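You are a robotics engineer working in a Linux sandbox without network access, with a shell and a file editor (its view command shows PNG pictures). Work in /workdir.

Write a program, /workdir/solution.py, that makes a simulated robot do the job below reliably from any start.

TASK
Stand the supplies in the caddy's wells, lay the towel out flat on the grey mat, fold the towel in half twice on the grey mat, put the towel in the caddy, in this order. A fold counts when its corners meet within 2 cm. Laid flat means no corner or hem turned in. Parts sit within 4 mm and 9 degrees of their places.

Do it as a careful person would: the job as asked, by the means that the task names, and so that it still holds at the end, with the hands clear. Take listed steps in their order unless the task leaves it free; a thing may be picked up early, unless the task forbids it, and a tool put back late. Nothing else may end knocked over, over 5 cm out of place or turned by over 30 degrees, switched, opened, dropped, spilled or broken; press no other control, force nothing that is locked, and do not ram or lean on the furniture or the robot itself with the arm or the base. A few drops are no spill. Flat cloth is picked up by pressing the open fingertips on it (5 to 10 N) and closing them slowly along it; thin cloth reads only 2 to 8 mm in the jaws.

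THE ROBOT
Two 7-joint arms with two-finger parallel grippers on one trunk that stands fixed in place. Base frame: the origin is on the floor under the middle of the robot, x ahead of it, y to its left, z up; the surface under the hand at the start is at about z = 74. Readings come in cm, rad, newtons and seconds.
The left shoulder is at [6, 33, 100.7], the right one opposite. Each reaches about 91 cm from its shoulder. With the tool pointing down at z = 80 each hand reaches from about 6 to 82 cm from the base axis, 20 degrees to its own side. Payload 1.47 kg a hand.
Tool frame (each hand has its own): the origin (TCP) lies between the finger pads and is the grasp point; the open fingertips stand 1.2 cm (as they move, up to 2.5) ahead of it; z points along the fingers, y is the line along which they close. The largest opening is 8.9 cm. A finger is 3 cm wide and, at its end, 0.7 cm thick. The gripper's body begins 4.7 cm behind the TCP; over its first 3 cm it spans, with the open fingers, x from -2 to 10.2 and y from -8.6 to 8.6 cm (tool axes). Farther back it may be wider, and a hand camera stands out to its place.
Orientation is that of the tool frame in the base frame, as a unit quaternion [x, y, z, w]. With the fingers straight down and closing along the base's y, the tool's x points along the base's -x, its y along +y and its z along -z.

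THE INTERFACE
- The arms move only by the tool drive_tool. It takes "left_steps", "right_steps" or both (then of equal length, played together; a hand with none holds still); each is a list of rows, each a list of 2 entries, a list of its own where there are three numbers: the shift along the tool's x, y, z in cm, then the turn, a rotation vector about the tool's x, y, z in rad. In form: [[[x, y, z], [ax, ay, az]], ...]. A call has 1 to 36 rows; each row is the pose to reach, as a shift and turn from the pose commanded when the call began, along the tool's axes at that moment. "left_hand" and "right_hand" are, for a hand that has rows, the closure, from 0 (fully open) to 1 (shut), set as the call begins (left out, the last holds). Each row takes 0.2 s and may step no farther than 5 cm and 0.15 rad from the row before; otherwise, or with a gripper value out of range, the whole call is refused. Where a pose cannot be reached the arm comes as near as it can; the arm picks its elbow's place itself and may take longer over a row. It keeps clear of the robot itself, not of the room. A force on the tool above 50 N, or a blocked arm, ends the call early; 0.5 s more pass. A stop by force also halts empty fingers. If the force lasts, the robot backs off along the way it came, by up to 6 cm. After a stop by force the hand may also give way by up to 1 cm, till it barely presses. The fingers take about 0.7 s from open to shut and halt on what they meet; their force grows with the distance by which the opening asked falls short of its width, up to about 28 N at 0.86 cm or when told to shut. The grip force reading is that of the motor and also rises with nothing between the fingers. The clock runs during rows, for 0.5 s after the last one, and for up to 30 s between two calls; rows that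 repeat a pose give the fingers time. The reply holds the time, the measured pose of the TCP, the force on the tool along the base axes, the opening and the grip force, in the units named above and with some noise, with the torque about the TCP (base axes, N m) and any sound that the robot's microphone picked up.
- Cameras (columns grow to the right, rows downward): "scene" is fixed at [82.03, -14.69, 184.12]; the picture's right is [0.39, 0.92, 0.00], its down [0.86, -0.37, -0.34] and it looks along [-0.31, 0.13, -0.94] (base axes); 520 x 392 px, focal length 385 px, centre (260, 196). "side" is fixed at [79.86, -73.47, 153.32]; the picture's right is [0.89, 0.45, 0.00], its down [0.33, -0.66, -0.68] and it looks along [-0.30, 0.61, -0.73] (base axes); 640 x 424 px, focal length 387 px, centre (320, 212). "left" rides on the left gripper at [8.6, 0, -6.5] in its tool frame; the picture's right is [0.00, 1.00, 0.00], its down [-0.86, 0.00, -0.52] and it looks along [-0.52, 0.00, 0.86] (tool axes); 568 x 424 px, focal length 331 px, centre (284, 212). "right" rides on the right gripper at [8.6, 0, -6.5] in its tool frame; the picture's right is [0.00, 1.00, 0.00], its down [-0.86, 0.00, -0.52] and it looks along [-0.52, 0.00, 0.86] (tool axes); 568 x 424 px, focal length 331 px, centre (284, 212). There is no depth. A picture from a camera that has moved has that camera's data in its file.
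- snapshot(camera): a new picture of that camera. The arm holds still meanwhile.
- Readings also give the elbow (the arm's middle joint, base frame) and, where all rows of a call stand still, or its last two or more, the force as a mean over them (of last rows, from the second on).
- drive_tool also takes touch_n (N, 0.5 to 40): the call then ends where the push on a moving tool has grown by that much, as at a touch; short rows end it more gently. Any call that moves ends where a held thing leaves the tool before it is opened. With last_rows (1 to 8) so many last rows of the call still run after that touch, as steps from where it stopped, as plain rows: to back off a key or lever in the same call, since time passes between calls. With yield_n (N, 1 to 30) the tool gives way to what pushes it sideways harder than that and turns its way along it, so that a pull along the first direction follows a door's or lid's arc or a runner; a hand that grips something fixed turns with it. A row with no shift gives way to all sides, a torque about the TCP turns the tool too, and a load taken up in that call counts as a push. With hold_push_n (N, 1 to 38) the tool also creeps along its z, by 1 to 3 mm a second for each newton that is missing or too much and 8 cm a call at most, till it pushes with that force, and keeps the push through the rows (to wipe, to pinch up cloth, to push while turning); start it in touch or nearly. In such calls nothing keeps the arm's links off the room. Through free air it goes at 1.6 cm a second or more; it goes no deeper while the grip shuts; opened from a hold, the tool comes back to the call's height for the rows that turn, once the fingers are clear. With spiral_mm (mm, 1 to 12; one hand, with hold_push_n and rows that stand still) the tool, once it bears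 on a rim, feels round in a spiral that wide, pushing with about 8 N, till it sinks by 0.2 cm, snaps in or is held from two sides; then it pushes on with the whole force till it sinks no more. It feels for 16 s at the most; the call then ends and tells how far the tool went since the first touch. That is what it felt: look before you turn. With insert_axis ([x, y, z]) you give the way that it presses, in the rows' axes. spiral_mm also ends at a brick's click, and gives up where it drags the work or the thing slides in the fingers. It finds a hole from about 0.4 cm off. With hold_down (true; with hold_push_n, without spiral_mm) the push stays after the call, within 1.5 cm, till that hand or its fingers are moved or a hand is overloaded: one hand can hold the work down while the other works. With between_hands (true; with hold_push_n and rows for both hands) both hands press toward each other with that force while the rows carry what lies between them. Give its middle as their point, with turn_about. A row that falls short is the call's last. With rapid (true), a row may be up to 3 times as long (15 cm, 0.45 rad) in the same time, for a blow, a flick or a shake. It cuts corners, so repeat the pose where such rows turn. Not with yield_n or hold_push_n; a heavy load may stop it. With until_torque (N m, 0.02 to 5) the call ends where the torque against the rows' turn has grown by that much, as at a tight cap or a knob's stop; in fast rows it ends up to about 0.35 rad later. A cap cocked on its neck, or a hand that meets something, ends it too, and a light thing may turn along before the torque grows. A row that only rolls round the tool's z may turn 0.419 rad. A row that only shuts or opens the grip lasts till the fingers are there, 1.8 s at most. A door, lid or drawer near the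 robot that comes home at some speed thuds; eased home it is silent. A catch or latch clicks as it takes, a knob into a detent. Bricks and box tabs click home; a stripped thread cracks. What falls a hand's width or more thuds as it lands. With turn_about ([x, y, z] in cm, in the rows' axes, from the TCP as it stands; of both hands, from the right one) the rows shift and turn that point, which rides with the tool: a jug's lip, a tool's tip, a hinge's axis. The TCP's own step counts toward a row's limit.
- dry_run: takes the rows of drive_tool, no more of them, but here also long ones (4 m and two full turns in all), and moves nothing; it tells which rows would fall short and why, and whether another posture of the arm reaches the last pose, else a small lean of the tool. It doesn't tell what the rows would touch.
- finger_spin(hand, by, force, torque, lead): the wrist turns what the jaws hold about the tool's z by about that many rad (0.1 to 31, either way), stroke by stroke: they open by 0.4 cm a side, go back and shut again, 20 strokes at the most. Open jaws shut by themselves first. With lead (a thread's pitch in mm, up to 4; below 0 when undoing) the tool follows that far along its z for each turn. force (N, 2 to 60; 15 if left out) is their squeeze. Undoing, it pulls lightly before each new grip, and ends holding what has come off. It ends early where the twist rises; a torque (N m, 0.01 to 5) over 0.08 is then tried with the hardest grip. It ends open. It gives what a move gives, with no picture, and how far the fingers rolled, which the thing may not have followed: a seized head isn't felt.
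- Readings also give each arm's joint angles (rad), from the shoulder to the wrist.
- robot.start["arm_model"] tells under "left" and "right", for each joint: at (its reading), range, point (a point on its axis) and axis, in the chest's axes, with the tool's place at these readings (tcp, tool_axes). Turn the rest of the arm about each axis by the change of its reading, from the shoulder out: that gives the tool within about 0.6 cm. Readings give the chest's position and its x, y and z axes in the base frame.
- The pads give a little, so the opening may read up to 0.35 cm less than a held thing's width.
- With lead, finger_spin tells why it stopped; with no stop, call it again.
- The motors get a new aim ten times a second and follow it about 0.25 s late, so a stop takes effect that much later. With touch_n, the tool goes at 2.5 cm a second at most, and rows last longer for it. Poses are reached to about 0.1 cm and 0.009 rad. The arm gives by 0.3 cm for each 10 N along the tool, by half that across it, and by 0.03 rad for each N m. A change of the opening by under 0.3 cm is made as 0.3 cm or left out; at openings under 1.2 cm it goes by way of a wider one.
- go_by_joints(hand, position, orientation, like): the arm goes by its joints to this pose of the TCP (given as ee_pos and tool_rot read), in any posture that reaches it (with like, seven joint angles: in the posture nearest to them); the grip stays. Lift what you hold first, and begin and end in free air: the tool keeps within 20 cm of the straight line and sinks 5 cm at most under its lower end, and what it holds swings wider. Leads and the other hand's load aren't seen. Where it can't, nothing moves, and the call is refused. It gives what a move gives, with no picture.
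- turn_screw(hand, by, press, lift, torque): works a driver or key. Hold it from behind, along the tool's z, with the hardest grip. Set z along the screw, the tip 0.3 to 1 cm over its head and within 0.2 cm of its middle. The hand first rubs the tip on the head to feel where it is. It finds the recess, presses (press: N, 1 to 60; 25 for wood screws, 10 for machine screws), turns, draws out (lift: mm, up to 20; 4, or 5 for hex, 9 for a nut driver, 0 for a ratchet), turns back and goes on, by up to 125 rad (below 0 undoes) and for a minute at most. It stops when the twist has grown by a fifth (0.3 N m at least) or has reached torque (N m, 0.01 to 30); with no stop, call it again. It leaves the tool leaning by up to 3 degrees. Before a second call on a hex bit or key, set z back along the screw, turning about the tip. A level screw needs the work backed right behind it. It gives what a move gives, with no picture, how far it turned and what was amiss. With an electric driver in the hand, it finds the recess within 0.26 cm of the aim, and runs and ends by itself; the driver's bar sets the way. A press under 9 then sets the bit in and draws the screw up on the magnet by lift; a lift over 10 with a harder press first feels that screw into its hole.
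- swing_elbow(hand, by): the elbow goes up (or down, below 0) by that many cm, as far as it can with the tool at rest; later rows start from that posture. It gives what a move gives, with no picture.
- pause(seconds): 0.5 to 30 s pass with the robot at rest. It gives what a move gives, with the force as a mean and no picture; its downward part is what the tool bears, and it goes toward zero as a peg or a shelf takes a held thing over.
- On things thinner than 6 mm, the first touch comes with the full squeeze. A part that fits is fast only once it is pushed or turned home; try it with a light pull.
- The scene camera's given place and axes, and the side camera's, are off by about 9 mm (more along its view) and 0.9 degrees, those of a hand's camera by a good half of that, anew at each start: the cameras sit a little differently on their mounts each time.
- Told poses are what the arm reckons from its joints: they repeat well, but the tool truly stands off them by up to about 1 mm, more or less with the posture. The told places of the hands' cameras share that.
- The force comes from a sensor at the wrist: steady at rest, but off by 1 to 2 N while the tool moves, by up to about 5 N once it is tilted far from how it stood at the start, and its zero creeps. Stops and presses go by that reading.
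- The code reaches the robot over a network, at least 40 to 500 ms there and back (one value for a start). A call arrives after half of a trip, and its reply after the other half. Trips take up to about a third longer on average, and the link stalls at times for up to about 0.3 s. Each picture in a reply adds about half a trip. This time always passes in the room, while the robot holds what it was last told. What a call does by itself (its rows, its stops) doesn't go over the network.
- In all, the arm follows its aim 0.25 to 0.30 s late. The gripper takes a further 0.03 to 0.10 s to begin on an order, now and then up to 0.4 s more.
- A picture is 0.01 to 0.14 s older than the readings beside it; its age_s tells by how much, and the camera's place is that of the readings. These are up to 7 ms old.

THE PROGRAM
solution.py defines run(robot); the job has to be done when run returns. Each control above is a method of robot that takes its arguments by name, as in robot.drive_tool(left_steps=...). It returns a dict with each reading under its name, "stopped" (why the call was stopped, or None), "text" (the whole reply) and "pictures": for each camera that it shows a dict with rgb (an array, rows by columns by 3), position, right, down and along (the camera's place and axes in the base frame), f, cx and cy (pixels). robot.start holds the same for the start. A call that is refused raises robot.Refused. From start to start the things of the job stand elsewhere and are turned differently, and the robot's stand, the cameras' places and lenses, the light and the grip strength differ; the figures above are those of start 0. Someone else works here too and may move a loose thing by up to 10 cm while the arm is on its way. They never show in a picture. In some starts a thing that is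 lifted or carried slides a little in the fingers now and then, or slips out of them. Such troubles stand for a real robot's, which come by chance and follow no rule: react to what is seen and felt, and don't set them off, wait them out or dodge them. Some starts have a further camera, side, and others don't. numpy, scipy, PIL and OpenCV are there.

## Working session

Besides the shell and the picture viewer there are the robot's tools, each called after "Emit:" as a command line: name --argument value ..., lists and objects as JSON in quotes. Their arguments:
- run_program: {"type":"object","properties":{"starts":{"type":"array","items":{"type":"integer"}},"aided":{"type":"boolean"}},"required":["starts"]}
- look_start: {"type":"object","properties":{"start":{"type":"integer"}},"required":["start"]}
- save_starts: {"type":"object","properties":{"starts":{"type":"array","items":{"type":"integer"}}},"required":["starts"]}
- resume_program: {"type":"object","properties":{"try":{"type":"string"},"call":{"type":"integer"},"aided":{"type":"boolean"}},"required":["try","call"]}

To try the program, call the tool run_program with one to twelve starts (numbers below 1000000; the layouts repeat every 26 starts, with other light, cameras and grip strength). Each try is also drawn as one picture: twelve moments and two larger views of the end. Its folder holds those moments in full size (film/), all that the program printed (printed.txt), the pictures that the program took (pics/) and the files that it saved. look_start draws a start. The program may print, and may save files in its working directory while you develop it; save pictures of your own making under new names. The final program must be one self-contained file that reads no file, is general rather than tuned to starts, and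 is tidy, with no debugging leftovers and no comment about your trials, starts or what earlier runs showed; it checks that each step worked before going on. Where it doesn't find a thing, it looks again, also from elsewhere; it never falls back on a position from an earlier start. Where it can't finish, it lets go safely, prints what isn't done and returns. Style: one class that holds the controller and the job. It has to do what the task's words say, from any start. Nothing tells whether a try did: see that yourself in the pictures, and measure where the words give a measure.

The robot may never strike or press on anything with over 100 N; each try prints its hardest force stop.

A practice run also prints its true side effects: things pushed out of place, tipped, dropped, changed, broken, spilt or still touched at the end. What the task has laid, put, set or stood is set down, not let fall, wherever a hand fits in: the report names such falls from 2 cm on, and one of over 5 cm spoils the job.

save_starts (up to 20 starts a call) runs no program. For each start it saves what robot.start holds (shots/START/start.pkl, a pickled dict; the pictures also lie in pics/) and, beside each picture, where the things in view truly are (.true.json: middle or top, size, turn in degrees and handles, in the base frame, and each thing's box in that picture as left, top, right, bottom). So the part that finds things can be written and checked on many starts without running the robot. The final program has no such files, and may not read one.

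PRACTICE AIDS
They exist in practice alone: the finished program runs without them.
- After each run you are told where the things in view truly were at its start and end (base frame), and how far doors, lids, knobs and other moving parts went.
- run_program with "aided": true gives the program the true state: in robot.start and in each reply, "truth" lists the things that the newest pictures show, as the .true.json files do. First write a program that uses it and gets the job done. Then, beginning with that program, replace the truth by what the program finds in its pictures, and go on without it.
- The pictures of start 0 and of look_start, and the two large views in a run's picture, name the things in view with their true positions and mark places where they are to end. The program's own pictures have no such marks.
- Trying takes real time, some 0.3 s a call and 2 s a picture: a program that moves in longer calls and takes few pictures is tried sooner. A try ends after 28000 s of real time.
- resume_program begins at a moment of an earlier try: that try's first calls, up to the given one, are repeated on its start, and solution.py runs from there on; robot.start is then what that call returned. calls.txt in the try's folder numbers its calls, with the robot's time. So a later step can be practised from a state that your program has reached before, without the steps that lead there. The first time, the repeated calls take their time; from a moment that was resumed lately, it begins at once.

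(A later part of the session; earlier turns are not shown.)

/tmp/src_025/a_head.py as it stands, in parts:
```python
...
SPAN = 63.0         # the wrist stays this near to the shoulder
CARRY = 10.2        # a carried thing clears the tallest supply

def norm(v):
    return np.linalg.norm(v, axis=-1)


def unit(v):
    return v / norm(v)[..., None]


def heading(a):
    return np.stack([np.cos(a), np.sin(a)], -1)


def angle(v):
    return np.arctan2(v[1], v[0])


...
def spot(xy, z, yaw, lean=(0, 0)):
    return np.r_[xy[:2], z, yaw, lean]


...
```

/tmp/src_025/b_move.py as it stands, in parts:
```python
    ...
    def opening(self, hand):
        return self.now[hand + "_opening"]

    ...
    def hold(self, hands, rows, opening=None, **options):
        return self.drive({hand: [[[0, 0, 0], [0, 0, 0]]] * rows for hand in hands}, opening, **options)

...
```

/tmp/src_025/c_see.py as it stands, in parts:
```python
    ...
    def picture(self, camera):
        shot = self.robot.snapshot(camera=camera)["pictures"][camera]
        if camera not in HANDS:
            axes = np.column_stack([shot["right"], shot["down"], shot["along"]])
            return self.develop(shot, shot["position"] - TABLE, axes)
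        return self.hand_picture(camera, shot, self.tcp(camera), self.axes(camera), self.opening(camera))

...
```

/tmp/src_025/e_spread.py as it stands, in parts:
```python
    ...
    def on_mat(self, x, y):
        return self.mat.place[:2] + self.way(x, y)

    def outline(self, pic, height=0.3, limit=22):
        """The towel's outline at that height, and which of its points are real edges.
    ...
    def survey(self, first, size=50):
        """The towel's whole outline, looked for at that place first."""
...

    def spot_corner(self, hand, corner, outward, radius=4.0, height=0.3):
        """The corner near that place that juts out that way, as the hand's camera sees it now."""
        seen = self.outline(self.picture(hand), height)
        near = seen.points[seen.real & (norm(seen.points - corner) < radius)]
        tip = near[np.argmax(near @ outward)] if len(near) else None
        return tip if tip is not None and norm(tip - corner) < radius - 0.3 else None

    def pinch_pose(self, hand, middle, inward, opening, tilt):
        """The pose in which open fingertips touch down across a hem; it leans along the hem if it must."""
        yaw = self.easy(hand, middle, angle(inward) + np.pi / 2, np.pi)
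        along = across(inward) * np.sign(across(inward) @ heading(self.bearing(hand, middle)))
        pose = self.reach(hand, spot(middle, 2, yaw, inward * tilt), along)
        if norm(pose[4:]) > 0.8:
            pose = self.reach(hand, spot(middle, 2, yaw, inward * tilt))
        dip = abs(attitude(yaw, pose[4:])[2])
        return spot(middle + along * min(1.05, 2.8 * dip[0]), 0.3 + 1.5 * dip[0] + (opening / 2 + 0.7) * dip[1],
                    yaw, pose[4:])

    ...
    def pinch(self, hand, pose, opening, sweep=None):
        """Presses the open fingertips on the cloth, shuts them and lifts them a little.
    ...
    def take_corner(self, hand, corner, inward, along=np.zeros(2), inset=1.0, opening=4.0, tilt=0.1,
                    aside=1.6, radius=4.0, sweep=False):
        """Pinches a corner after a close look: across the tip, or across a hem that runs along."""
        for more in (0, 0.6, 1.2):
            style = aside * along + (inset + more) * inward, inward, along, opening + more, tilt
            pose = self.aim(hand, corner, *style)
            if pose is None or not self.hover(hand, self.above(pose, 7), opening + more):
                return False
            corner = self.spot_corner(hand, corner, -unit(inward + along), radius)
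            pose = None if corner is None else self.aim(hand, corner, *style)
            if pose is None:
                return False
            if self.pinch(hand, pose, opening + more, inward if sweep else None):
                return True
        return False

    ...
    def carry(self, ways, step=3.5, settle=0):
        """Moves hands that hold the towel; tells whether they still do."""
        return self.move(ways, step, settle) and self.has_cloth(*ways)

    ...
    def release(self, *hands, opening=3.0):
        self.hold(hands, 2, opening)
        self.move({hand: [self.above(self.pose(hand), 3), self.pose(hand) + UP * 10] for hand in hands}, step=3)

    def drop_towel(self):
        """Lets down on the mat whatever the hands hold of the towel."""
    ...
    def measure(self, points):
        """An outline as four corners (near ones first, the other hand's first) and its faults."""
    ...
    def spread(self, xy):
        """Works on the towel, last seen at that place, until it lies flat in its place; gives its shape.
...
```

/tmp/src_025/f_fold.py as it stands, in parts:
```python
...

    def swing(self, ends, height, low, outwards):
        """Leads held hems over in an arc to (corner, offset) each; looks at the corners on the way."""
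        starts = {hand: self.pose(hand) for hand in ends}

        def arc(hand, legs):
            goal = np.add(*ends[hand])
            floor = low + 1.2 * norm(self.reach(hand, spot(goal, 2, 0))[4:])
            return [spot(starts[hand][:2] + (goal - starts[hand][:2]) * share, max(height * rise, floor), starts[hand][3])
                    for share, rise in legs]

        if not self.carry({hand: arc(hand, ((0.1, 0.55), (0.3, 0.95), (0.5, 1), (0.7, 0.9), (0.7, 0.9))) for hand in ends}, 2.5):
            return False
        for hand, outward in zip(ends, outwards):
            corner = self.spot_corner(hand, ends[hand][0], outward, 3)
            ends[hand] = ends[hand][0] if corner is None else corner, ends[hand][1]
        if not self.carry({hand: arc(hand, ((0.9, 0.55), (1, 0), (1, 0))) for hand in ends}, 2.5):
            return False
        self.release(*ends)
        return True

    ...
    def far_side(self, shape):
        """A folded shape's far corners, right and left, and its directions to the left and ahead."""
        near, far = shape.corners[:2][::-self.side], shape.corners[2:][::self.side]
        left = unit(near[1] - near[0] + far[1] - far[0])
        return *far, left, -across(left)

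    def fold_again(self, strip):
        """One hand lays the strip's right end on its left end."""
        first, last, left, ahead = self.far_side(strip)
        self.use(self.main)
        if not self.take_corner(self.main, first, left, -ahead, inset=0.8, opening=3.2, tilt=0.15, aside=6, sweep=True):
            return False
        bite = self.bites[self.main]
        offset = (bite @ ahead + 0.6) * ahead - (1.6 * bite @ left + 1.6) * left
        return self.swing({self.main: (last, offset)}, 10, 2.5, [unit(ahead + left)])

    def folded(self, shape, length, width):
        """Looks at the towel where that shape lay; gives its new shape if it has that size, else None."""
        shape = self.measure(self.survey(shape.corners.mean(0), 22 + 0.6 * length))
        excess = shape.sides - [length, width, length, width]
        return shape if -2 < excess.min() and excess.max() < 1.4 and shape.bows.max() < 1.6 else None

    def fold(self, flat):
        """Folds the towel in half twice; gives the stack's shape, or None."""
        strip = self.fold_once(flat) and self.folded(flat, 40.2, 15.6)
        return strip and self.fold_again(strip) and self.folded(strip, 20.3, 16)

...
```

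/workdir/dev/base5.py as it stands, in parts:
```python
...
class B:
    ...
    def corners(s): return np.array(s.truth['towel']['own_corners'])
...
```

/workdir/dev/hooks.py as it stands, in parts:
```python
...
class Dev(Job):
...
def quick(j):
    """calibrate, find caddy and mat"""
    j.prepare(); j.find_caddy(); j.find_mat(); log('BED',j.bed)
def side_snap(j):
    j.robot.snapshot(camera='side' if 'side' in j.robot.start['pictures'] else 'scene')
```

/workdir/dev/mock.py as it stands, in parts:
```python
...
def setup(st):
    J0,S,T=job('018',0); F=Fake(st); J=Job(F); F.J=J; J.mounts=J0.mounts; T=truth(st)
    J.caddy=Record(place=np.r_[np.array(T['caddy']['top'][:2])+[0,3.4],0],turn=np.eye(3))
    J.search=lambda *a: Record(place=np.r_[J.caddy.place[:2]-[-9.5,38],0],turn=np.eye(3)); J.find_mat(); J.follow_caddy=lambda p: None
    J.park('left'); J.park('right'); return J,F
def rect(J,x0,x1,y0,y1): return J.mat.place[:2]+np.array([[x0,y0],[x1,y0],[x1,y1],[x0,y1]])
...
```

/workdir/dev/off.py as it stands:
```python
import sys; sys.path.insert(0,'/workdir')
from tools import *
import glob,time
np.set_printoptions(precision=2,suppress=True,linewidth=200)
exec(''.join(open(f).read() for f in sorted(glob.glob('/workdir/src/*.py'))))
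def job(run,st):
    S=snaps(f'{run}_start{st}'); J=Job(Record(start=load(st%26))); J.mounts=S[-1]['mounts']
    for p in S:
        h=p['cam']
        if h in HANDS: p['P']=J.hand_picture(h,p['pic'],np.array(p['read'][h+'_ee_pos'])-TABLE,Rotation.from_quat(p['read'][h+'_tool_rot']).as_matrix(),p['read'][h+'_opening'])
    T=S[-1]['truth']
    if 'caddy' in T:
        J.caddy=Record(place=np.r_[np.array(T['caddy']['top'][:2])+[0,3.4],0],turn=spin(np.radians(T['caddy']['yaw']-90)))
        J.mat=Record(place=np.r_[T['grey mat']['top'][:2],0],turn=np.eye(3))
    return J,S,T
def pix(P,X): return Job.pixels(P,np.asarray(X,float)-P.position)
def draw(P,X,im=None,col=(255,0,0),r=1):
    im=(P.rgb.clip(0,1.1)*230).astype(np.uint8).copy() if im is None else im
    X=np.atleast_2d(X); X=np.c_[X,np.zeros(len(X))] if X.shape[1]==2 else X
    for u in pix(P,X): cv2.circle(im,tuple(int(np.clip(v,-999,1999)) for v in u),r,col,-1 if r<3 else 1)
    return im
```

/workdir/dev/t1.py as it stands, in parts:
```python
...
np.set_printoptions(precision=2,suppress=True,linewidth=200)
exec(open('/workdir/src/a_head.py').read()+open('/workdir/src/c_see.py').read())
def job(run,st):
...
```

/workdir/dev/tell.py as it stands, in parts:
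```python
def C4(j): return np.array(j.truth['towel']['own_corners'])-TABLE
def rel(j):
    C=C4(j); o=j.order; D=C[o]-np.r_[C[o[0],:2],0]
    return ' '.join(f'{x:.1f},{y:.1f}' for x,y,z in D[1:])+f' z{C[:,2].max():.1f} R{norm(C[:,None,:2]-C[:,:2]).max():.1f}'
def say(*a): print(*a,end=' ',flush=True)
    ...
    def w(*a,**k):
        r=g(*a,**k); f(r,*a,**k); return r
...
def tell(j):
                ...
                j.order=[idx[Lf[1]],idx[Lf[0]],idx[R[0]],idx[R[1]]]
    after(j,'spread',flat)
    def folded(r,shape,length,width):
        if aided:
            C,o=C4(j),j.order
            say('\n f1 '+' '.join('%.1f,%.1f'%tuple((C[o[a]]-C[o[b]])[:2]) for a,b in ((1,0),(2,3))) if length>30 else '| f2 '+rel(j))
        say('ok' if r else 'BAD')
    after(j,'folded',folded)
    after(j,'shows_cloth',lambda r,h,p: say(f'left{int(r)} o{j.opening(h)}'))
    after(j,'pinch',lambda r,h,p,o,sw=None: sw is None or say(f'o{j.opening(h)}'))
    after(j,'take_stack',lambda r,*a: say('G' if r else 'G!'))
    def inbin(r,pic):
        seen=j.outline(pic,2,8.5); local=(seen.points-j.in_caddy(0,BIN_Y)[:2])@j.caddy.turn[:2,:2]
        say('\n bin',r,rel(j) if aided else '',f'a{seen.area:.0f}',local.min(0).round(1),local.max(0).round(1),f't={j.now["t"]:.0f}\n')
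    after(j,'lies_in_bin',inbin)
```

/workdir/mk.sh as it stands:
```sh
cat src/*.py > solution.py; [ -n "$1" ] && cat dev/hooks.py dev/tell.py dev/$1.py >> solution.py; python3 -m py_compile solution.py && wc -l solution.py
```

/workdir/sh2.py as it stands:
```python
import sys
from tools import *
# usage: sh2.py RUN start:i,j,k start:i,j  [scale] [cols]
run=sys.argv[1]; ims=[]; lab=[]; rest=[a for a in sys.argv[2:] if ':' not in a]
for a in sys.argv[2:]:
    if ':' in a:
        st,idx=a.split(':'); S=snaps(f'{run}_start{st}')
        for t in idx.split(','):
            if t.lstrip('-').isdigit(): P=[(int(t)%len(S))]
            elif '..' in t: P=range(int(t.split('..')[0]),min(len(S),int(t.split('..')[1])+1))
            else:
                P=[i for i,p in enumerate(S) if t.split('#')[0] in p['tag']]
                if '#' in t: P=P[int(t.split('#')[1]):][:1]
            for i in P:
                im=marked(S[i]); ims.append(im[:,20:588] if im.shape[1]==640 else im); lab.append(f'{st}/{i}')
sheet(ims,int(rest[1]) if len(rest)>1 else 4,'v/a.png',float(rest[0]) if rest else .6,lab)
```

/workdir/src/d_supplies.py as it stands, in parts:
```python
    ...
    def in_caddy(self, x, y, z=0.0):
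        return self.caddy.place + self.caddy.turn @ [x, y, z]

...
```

View /workdir/v/a.png

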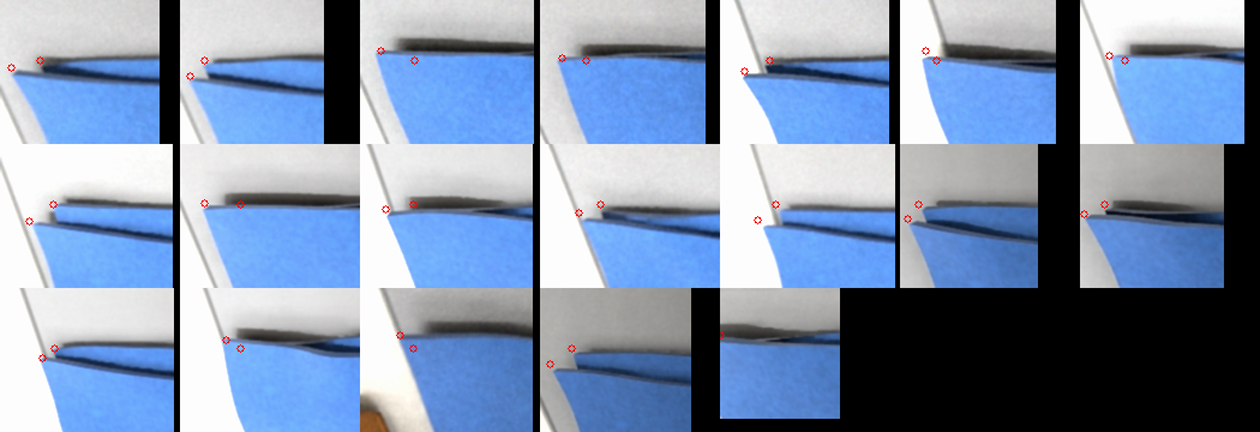

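```bash
cd /workdir && awk '/>take_stack/{c=1} c{print} /<take_stack/{if(c)exit}' runs/025_start72/log.txt | cut -c1-220 | head -30; for s in 64 55; do echo $s; grep -nE -A4 '>hem_line' runs/025_start$s/log.txt | grep -E 'hem_line|find_long_hem|take_corner' | sed 's/  */ /g' | cut -c1-100 | tr '\n' ';' | sed 's/[0-9]*.\s*>hem_line pic/\n&/g'; echo; done;  python3 sh2.py 025 64:find_long_hem 55:find_long_hem 0.55 4
```

```text
 >take_stack right [ 55.92 -32.77] [-0.69 -0.72]
  >hover right [ 54.19 -34.57   7.     3.95   0.     0.  ] 8.90
   >go_by_joints right [ 54.19 -34.57  23.     3.95   0.     0.  ]
   <go_by_joints True
    drive r n=7 t=579 o=8.90>8.9 [ 54.19 -34.56   7.     3.94   0.     0.  ] F [0.2 0.1 0.3] q [ 0.1  0.2 -0.1  2.2  0.   0.7 -0.9] 
  <hover True
   SNAP 67 right stow/take_stack wall=1366 [ 6.9 20.   1.5  7.2 19.1  2.1  6.1 21.2  0.3  6.9 20.9  0.9] 0.27
   drive r n=3 t=582 o=None>8.9 [ 53.98 -34.44   1.71   3.95  -0.01   0.  ] F [ 0.4 -0.2  1.7] q [ 0.1  0.3 -0.1  2.2  0.1  0.6 -0.9] touch_n stopped in row 2 (right hand): the force on the tool changed by as much as was
   drive r n=3 t=584 o=None>8.9 [ 53.98 -34.43   1.67   3.95  -0.01   0.  ] F [-0.3 -0.4  4. ] q [ 0.1  0.3 -0.1  2.2  0.1  0.6 -0.9] hold_push_n 
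  >hover right [ 54.   -34.77   7.     3.95   0.     0.  ] 8.90
    drive r n=6 t=586 o=8.90>8.9 [ 53.95 -34.82   6.84   3.95   0.    -0.01] F [0.3 0.1 0.3] q [ 0.1  0.2 -0.1  2.2  0.   0.7 -0.9] 
  <hover True
   SNAP 68 right stow/take_stack wall=1377 [ 6.9 20.   1.5  7.2 19.1  2.1  6.1 21.2  0.3  6.9 20.9  0.9] 0.27
   drive r n=3 t=589 o=None>8.9 [ 54.29 -34.01   1.73   3.94  -0.     0.01] F [ 0.5 -0.2  1.5] q [ 0.1  0.3 -0.1  2.2  0.1  0.6 -0.9] touch_n stopped in row 2 (right hand): the force on the tool changed by as much as was
   drive r n=3 t=590 o=None>8.9 [ 54.29 -34.01   1.7    3.94  -0.     0.01] F [-1.4  0.7  4.5] q [ 0.1  0.3 -0.1  2.2  0.1  0.6 -0.9] hold_push_n 
  >hover right [ 54.   -34.8    7.     3.95   0.     0.  ] 8.90
    drive r n=6 t=592 o=8.90>8.9 [ 53.96 -34.82   6.9    3.95   0.    -0.01] F [0.4 0.3 0.3] q [ 0.1  0.2 -0.1  2.2  0.   0.7 -0.9] 
  <hover True
   SNAP 69 right stow/take_stack wall=1387 [ 6.9 20.   1.5  7.2 19.1  2.1  6.1 21.2  0.3  6.9 20.9  0.9] 0.27
   drive r n=3 t=596 o=None>8.9 [ 54.67 -33.77   1.72   3.95  -0.     0.  ] F [ 0.2 -0.3  1.1] q [ 0.1  0.4 -0.1  2.2  0.1  0.6 -0.9] touch_n stopped in row 2 (right hand): the force on the tool changed by as much as was
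   drive r n=3 t=597 o=None>8.9 [ 54.68 -33.76   1.71   3.95  -0.     0.01] F [-0.9 -0.3  4. ] q [ 0.1  0.4 -0.1  2.2  0.1  0.6 -0.9] hold_push_n 
  >hover right [ 53.96 -34.78   7.     3.95   0.     0.  ] 8.90
    drive r n=6 t=599 o=8.90>8.9 [ 53.89 -34.79   6.84   3.94   0.    -0.  ] F [0.3 0.5 0.4] q [ 0.1  0.2 -0.1  2.2  0.   0.7 -0.9] 
  <hover True
   SNAP 70 right stow/take_stack wall=1397 [ 6.9 20.   1.5  7.2 19.1  2.1  6.1 21.2  0.3  6.9 20.9  0.9] 0.27
   drive r n=3 t=602 o=None>8.9 [ 54.92 -33.44   1.76   3.95   0.    -0.  ] F [0.1 0.4 1. ] q [ 0.1  0.4 -0.1  2.2  0.   0.6 -0.8] touch_n stopped in row 2 (right hand): the force on the tool changed by as much as was as
   drive r n=3 t=604 o=None>8.9 [ 54.94 -33.46   1.74   3.95   0.     0.  ] F [-0.8  0.1  3.9] q [ 0.1  0.4 -0.1  2.2  0.   0.6 -0.8] hold_push_n 
 <take_stack False
64

506: >hem_line pic [ 37.79 -29.06] [ 69.43 -46.05];507- <hem_line 4.3145795;
508: >hem_line pic [ 64.34 -67.23] [ 61.68 -27.75];509- <hem_line 1.2909319;510- >take_corner right [ 69.43 -46.05] [-0.92 -0.38];
943: >hem_line pic [ 37.68 -29.17] [ 67.65 -31.86];944- <hem_line 3.567077;
945: >hem_line pic [ 67.09 -69.32] [ 67.46 -31.31];946- <hem_line 4.3177476;947- <find_long_hem False;
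1042: >hem_line pic [ 37.68 -28.98] [ 66.75 -31.89];1043- <hem_line 2.3904815;
1044: >hem_line pic [ 65.5 -69.59] [ 66.52 -31.59];1045- <hem_line 4.144454;1046- <find_long_hem False;
1139: >hem_line pic [ 37.84 -29.2 ] [ 67.25 -32.08];1140- <hem_line 4.559397;
1141: >hem_line pic [ 64.46 -69.8 ] [ 67.14 -31.93];1142- <hem_line 4.7354593;1143- <find_long_hem False;
1240: >hem_line pic [ 37.62 -29.11] [ 72.8 -39.29];1241- <hem_line 3.821512;
1242: >hem_line pic [ 63.05 -69.15] [ 72.69 -39.15];1243- <hem_line 1.842585;1244- >take_corner right [ 72.8 -39.29] [-0.85 -0.53];
55

449: >hem_line pic [ 29.23 -13.02] [ 63.38 -19.24];450- <hem_line 3.3158321;
451: >hem_line pic [ 60.71 -46.42] [51.05 -9.49];452- <hem_line 1.6384778;453- >take_corner right [ 63.38 -19.24] [-0.86 -0.51];
975: >hem_line pic [ 29.06 -13.04] [ 53.8 -20.01];976- <hem_line 3.3766916;
977: >hem_line pic [ 62.54 -47.52] [ 52.38 -17.1 ];978- <hem_line 3.1455092;979- <find_long_hem False;
1078: >hem_line pic [ 29.17 -13.04] [ 65.93 -18.74];1079- <hem_line 3.7074847;
1080: >hem_line pic [ 60.66 -49.05] [ 52.98 -14.45];1081- <hem_line 1.36797;1082- >take_corner right [ 65.93 -18.74] [-0.79 -0.62];
```

View /workdir/v/a.png

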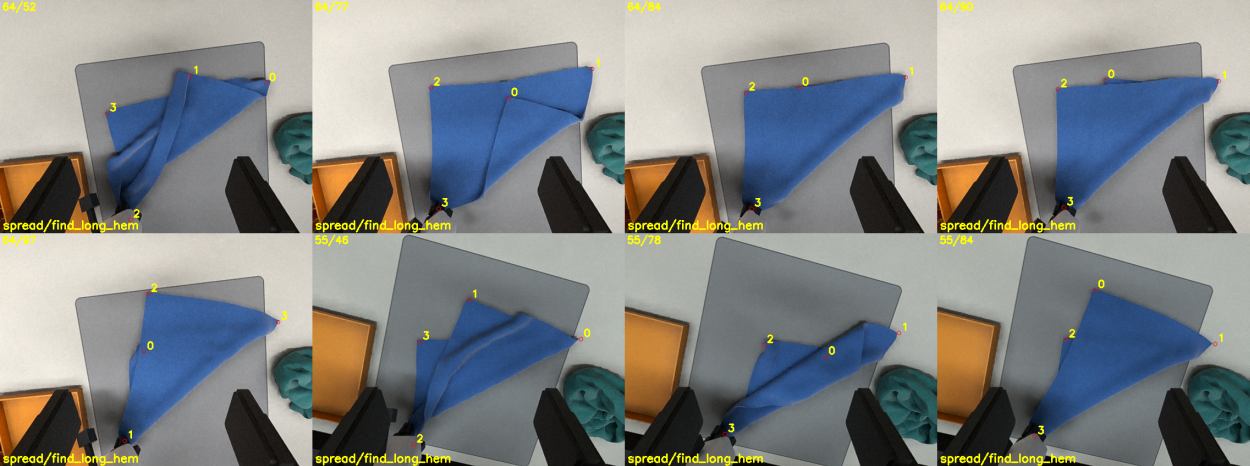

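```bash
cd /workdir && python3 - <<'E'
p='src/e_spread.py'; s=open(p).read()
old=s[s.index('    def spot_corner('):s.index('    def pinch_pose(')]
new='''    def spot_corner(self, hand, corner, outward, radius=4.0, layers=1):
        """The corner near that place that juts out that way, as the hand's camera sees it now.

        Of several layers, it is the corner of the square that holds them all.
        """
        seen = self.outline(self.picture(hand), 0.3 if layers == 1 else 1.0)
        near = seen.points[seen.real & (norm(seen.points - corner) < radius)]
        tip = near[np.argmax(near @ outward)] if len(near) else None
        if tip is None or norm(tip - corner) > radius - 0.3:
            return None
        if layers == 1:
            return tip
        hems = heading(angle(outward) + np.array([-1, 1]) * np.pi / 4)
        return (near[norm(near - tip) < 2.5] @ hems.T).max(0) @ hems

'''
s=s.replace(old,new)
s=s.replace('''                    aside=1.6, radius=4.0, sweep=False):''','''                    aside=1.6, radius=4.0, layers=1):''')
s=s.replace('''            corner = self.spot_corner(hand, corner, -unit(inward + along), radius)''','''            corner = self.spot_corner(hand, corner, -unit(inward + along), radius, layers)''')
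s=s.replace('''            if self.pinch(hand, pose, opening + more, inward if sweep else None):
                return True
        return False''','''            if (self.pinch(hand, pose, opening + more, None if layers == 1 else inward)
                    and self.opening(hand) > PLY * (layers - 0.5)):
                return True
            self.hold([hand], 2, opening)
        return False''')
open(p,'w').write(s)
p='src/a_head.py'; s=open(p).read()
s=s.replace('''CARRY = 10.2 ''','''PLY = 0.23          # what one layer of the towel reads in the jaws
CARRY = 10.2 ''')
open(p,'w').write(s)
p='src/f_fold.py'; s=open(p).read()
s=s.replace("def swing(self, ends, height, low, outwards):","def swing(self, ends, height, low, outwards, layers=1):")
s=s.replace("corner = self.spot_corner(hand, ends[hand][0], outward, 3)","corner = self.spot_corner(hand, ends[hand][0], outward, 3, layers)")
s=s.replace("aside=6, sweep=True)","aside=6, layers=2)")
s=s.replace('''        offset = (bite @ ahead + 0.6) * ahead - (1.6 * bite @ left + 1.6) * left
        return self.swing({self.main: (last, offset)}, 10, 2.5, [unit(ahead + left)])''','''        offset = (bite @ ahead) * ahead - (bite @ left + 0.8) * left
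        return self.swing({self.main: (last, offset)}, 10, 2.5, [unit(ahead + left)], 2)''')
open(p,'w').write(s)
E
cat > dev/run_stack.py <<'E'
VAR=[dict(aside=3.5,tilt=.27),dict(aside=6.5,tilt=.27),dict(aside=10,tilt=.27),dict(aside=3.5,tilt=.38),dict(aside=6.5,tilt=.38),dict(aside=10,tilt=.38)]
def trial(j,stack,aside,tilt,inset=1.4,opening=4.5,low=1.5):
    _,corner,left,ahead=j.far_side(stack); hand=j.main
    say(f'\n  [{aside} {tilt}]')
    if not j.take_corner(hand,corner,-ahead,-left,inset=inset,opening=opening,tilt=tilt,aside=aside,layers=4): return False
    pose=j.pose(hand); yaw=pose[3]
    back=unit(-7*ahead-(10-aside)*left); far=-14*ahead-(20-aside)*left; run=far@back-1.5; hang=norm(far)*.5+far@back*.5+1
    end=pose[:2]+1.0*ahead
    at=lambda r,h: spot(end+back*r,h,yaw)
    if not j.carry({hand:[at(.25*run,.35*hang),at(run,hang),at(run,hang+6)]},3,settle=3): return False
    j.picture(hand); say('z',C4(j)[j.order,2].round(0),f'o{j.opening(hand)}'); side_snap(j)
    if not j.carry({hand:[at(run,hang+1),at(.7*run,.75*hang),at(.15*run,low+2.5),at(0,low)]},2): return False
    j.release(hand,opening=3.5)
    return True
def run(robot):
    j=Dev(robot); tell(j); j.cap=760
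    k=int(abs(robot.start['left_ee_pos'][0]+robot.start['right_ee_pos'][1])*1000)%6
    try:
        quick(j); xy=j.in_caddy(28,-5)
        while True:
            stack=j.fold(j.spread(xy)); xy=j.on_mat(*j.bed)
            while stack:
                k+=1; a0=stack.corners.mean(0)
                if not trial(j,stack,**VAR[k%6]): say('FAIL'); break
                stack=j.measure(j.survey(a0,34)); C=C4(j)
                say('>',rel(j),f'a{stack.area:.0f}',stack.sides.round(1),(stack.corners.mean(0)-a0).round(1))
                if norm(C[:,None,:2]-C[:,:2]).max()>4 or stack.area<230: break
            j.drop_towel()
            if j.now['t']>520: break
    except TimeUp: say('TIME')
    except RuntimeError as e: say('ERR',e)
    print({n:j.notes.count(n) for n in set(j.notes)})
E
sed -i "s/after(j,'shows_cloth'/hasattr(j,'shows_cloth') and after(j,'shows_cloth'/; s/after(j,'take_stack'/hasattr(j,'take_stack') and after(j,'take_stack'/" dev/tell.py
cat dev/mock.py; sh mk.sh run_stack
```

```text
exec(open('/workdir/dev/off.py').read())
class Fake:
    class Refused(Exception): pass
    def __init__(s,st):
        s.start=load(st); s.now={k:v for k,v in s.start.items() if k!='pictures'}; s.poly=None; s.now['stopped']=None; s.hook=None; s.low=[]
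    def drive_tool(s,**k):
        n=0
        for h in HANDS:
            if h+'_steps' in k:
                rows=np.array(k[h+'_steps']); n=len(rows); assert 1<=n<=36
                d=np.diff(np.r_[np.zeros((1,3)),rows[:,0]],axis=0); assert norm(d).max()<=5,norm(d).max()
                Rs=Rotation.from_rotvec(np.r_[np.zeros((1,3)),rows[:,1]]); a=(Rs[:-1].inv()*Rs[1:]).magnitude().max(); assert a<=.15,a
                R=Rotation.from_quat(s.now[h+'_tool_rot']); s.now[h+'_ee_pos']=(s.now[h+'_ee_pos']+R.apply(rows[-1,0])).tolist()
                s.now[h+'_tool_rot']=(R*Rs[-1]).as_quat().tolist()
                if h+'_hand' in k: s.now[h+'_opening']=max(.3,WIDE*(1-k[h+'_hand'])); s.now[h+'_grip_force']=25*(k[h+'_hand']==1)
                s.tw(h)
        g=norm(np.subtract(s.now['left_ee_pos'],s.now['right_ee_pos'])); u=unit(np.subtract(s.now['right_ee_pos'],s.now['left_ee_pos']))
        f=3*(g>s.taut); s.now['left_ft_force']=u*f; s.now['right_ft_force']=-u*f
        s.now['t']+=.2*n+.8; return dict(s.now)
    taut=37
    def tw(s,h):
        ax=Rotation.from_quat(s.now[h+'_tool_rot']).as_matrix(); q=list(s.now[h+'_joint angles'])
        q[6]=wrap(angle(-ax[:,0])-Job.bearing(h,np.array(s.now[h+'_ee_pos']))-np.pi)*(1 if h=='left' else -1); s.now[h+'_joint angles']=q
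    def go_by_joints(s,hand,position,orientation,like):
        s.now[hand+'_ee_pos']=position; s.now[hand+'_tool_rot']=orientation; s.tw(hand); s.now['t']+=3; return dict(s.now)
    def snapshot(s,camera):
        J=s.J; shot=dict(s.start['pictures'][camera]); im=np.full((424,568,3),200,np.uint8); shot['rgb']=im
        P=J.hand_picture(camera,shot,J.tcp(camera),J.axes(camera),J.opening(camera))
        for poly,col in ((J.mat.place[:2]+box((-24.5,24.5),(-22,22),(0,))[[0,1,3,2],:2],(120,120,120)),(J.caddy.place[:2]+box((-12.5,12.5),(-13.75,13.75),(0,))[[0,1,3,2],:2],(220,130,40)),(s.poly,(50,80,190))):
            uv=np.mgrid[:424,:568][::-1].reshape(2,-1).T; xy=J.ground(P,uv,.3)
            from matplotlib.path import Path
            im.reshape(-1,3)[Path(poly).contains_points(xy)]=col
        return dict(pictures={camera:shot})
try: import matplotlib
except ImportError:
    import types
    class Path:
        def __init__(s,p): s.p=np.array(p)
        def contains_points(s,x):
            c=np.zeros(len(x),bool)
            for a,b in zip(s.p,np.roll(s.p,1,0)):
                c^=((a[1]>x[:,1])!=(b[1]>x[:,1]))&(x[:,0]<(b[0]-a[0])*(x[:,1]-a[1])/(b[1]-a[1]+1e-12)+a[0])
            return c
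    m=types.ModuleType('matplotlib.path'); m.Path=Path; sys.modules['matplotlib']=types.ModuleType('matplotlib'); sys.modules['matplotlib.path']=m
def setup(st):
    J0,S,T=job('018',0); F=Fake(st); J=Job(F); F.J=J; J.mounts=J0.mounts; T=truth(st)
    J.caddy=Record(place=np.r_[np.array(T['caddy']['top'][:2])+[0,3.4],0],turn=np.eye(3))
    J.search=lambda *a: Record(place=np.r_[J.caddy.place[:2]-[-9.5,38],0],turn=np.eye(3)); J.find_mat(); J.follow_caddy=lambda p: None
    J.park('left'); J.park('right'); return J,F
def rect(J,x0,x1,y0,y1): return J.mat.place[:2]+np.array([[x0,y0],[x1,y0],[x1,y1],[x0,y1]])
if __name__=='__main__':
  for st in (0,17,20,25):
    J,F=setup(st); b=J.bed[0]; print('start',st,J.bed)
    F.poly=rect(J,5,25,22,38); pts=J.survey(J.in_caddy(28,-5)); print('heap',J.take_heap(pts))
    first,along,out=J.line.first,J.line.along,J.line.out; print(first,along,out)
    F.poly=np.array([first,first+along*25+out*6,first+along*50,first+along*25-out*6]); print('diag',J.find_diagonal(J.survey(first+along*25)))
    F.poly=np.array([first+along*a+out*o for a,o in ((0,-3),(19.4,21.6),(25.3,17),(31.2,21.6),(50.6,-3))])
    for k in (0,1):
        J.hem_line=lambda p,a,b,f=iter((5,1) if k else (1,5)),g=J.hem_line: (g(p,a,b),next(f))[1]
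        J.stretch=lambda pair,most,g=Job.stretch: (g(J,pair,most),most-4)[1]
        J.take_tip(J.other,F.poly,first); print('hem',J.find_long_hem()); del J.hem_line
    F.poly=rect(J,b-15.6+3,b+15.7+3,-19.9,19.9); J.is_in_bed=lambda s,f=iter((0,0,1)): next(f); flat=J.spread(J.on_mat(0,0)); print('smooth',flat.sides)
    F.poly=rect(J,b-15.6,b+15.7,-19.9,19.9); flat=J.measure(J.survey(J.on_mat(0,0))); print('f1',J.fold_once(flat))
    F.poly=rect(J,b,b+15.7,-20,20); strip=J.folded(flat,40.2,15.6); print('f2',J.fold_again(strip))
    F.poly=rect(J,b,b+16,0,20.3); stack=J.folded(strip,20.3,16); print(stack.sides)
    J.shows_cloth=lambda h,p,f=iter((1,0)): (print('left',Job.shows_cloth(J,h,p),J.pose(h)),next(f))[1]
    rel=J.release
    def release(*h,**k): print('release at',J.pose(h[0])-np.r_[J.in_caddy(0,BIN_Y),0,0,0],J.now[h[0]+'_joint angles'][6]); rel(*h,**k)
    J.release=release
    print('stow',J.stow(stack)); F.poly=J.in_caddy(0,BIN_Y)[:2]+np.array([[-10,-8],[10,-8],[10,8],[-10,8]]); print(J.lies_in_bin(J.look_at_caddy()))
    print('out',J.take_heap(J.survey(J.in_caddy(28,-5)))); J.drop_towel(); J.let_go(); print(J.empty_wells(J.look_at_caddy()),J.now['t'])
1468 solution.py
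```

```bash
cd /workdir && sed -i 's/aside=aside,layers=4/aside=aside,layers=3/' dev/run_stack.py && sh mk.sh run_stack && timeout 500 python3 dev/mock.py 2>&1 | cut -c1-150 | head -18
```

```text
1468 solution.py
start 0 [-2.  0.]
heap True
[ 32.  -11.2] [ 0.7  -0.71] [0.71 0.7 ]
diag True
hem False
hem False
smooth [39.7  31.21 39.55 31.08]
f1 True
f2 False
[20.28 15.9  20.21 15.88]
left True [58.43 -8.38  7.    3.93  0.    0.  ]
release at [ 21.76 -15.95   1.75   3.93   0.     0.  ] 1.3943855309989726
left True [58.79 -8.09  7.    3.93  0.    0.  ]
release at [ 8.3  -6.    1.    2.36  0.   -0.  ] -0.18534794999569426
stow False
True
out True
release at [0.26 0.09 4.   4.05 0.   0.  ] -0.0
```

```bash
cd /workdir && sed -i 's/max(.3,WIDE/max(.9,WIDE/' dev/mock.py && cat > /tmp/m2.py <<'E'
src=open('/workdir/dev/mock.py').read().split("if __name__")[0]; exec(src)
J,F=setup(0); b=J.bed[0]
F.poly=rect(J,b,b+15.7,-20,20); strip=J.measure(J.survey(J.on_mat(0,0))); print('f2',J.fold_again(strip),J.pose('right'))
F.poly=rect(J,b,b+16,0,20.3); stack=J.folded(strip,20.3,16)
exec(open('/workdir/dev/run_stack.py').read()); say=print; side_snap=lambda j:0; C4=lambda j: np.zeros((4,3)); J.order=[0,1,2,3]
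mv=J.carry
J.carry=lambda w,*a,**k: (print(np.array(list(w.values())[0])[:,:4]),mv(w,*a,**k))[1]
print(stack.corners)
for v in VAR[:3]: print(trial(J,stack,**v))
E
python3 /tmp/m2.py
```

```text
f2 True [56.77 -6.26 12.5   3.14  0.    0.  ]
[[ 47.07  -3.97]
 [ 47.06 -24.14]
 [ 62.96 -24.15]
 [ 62.95  -3.93]]

  [3.5 0.27]
[[ 56.88 -10.6    7.9    4.71]
 [ 45.89 -20.8   22.56   4.71]
 [ 45.89 -20.8   28.56   4.71]]
z [0. 0. 0. 0.] o0.9
[[ 45.89 -20.8   23.56   4.71]
 [ 50.29 -16.72  16.92   4.71]
 [ 58.34  -9.24   4.     4.71]
 [ 60.54  -7.2    1.5    4.71]]
True

  [6.5 0.27]
[[ 56.73 -12.24   7.     4.71]
 [ 45.29 -17.96  20.     4.71]
 [ 45.29 -17.96  26.     4.71]]
z [0. 0. 0. 0.] o0.9
[[ 45.29 -17.96  21.     4.71]
 [ 49.87 -15.67  15.     4.71]
 [ 58.26 -11.48   4.     4.71]
 [ 60.55 -10.33   1.5    4.71]]
True

  [10 0.27]
[[ 57.42 -15.46   5.81   4.71]
 [ 48.05 -15.46  16.6    4.71]
 [ 48.05 -15.46  22.6    4.71]]
z [0. 0. 0. 0.] o0.9
[[ 48.05 -15.46  17.6    4.71]
 [ 51.8  -15.46  12.45   4.71]
 [ 58.67 -15.46   4.     4.71]
 [ 60.55 -15.46   1.5    4.71]]
True
```

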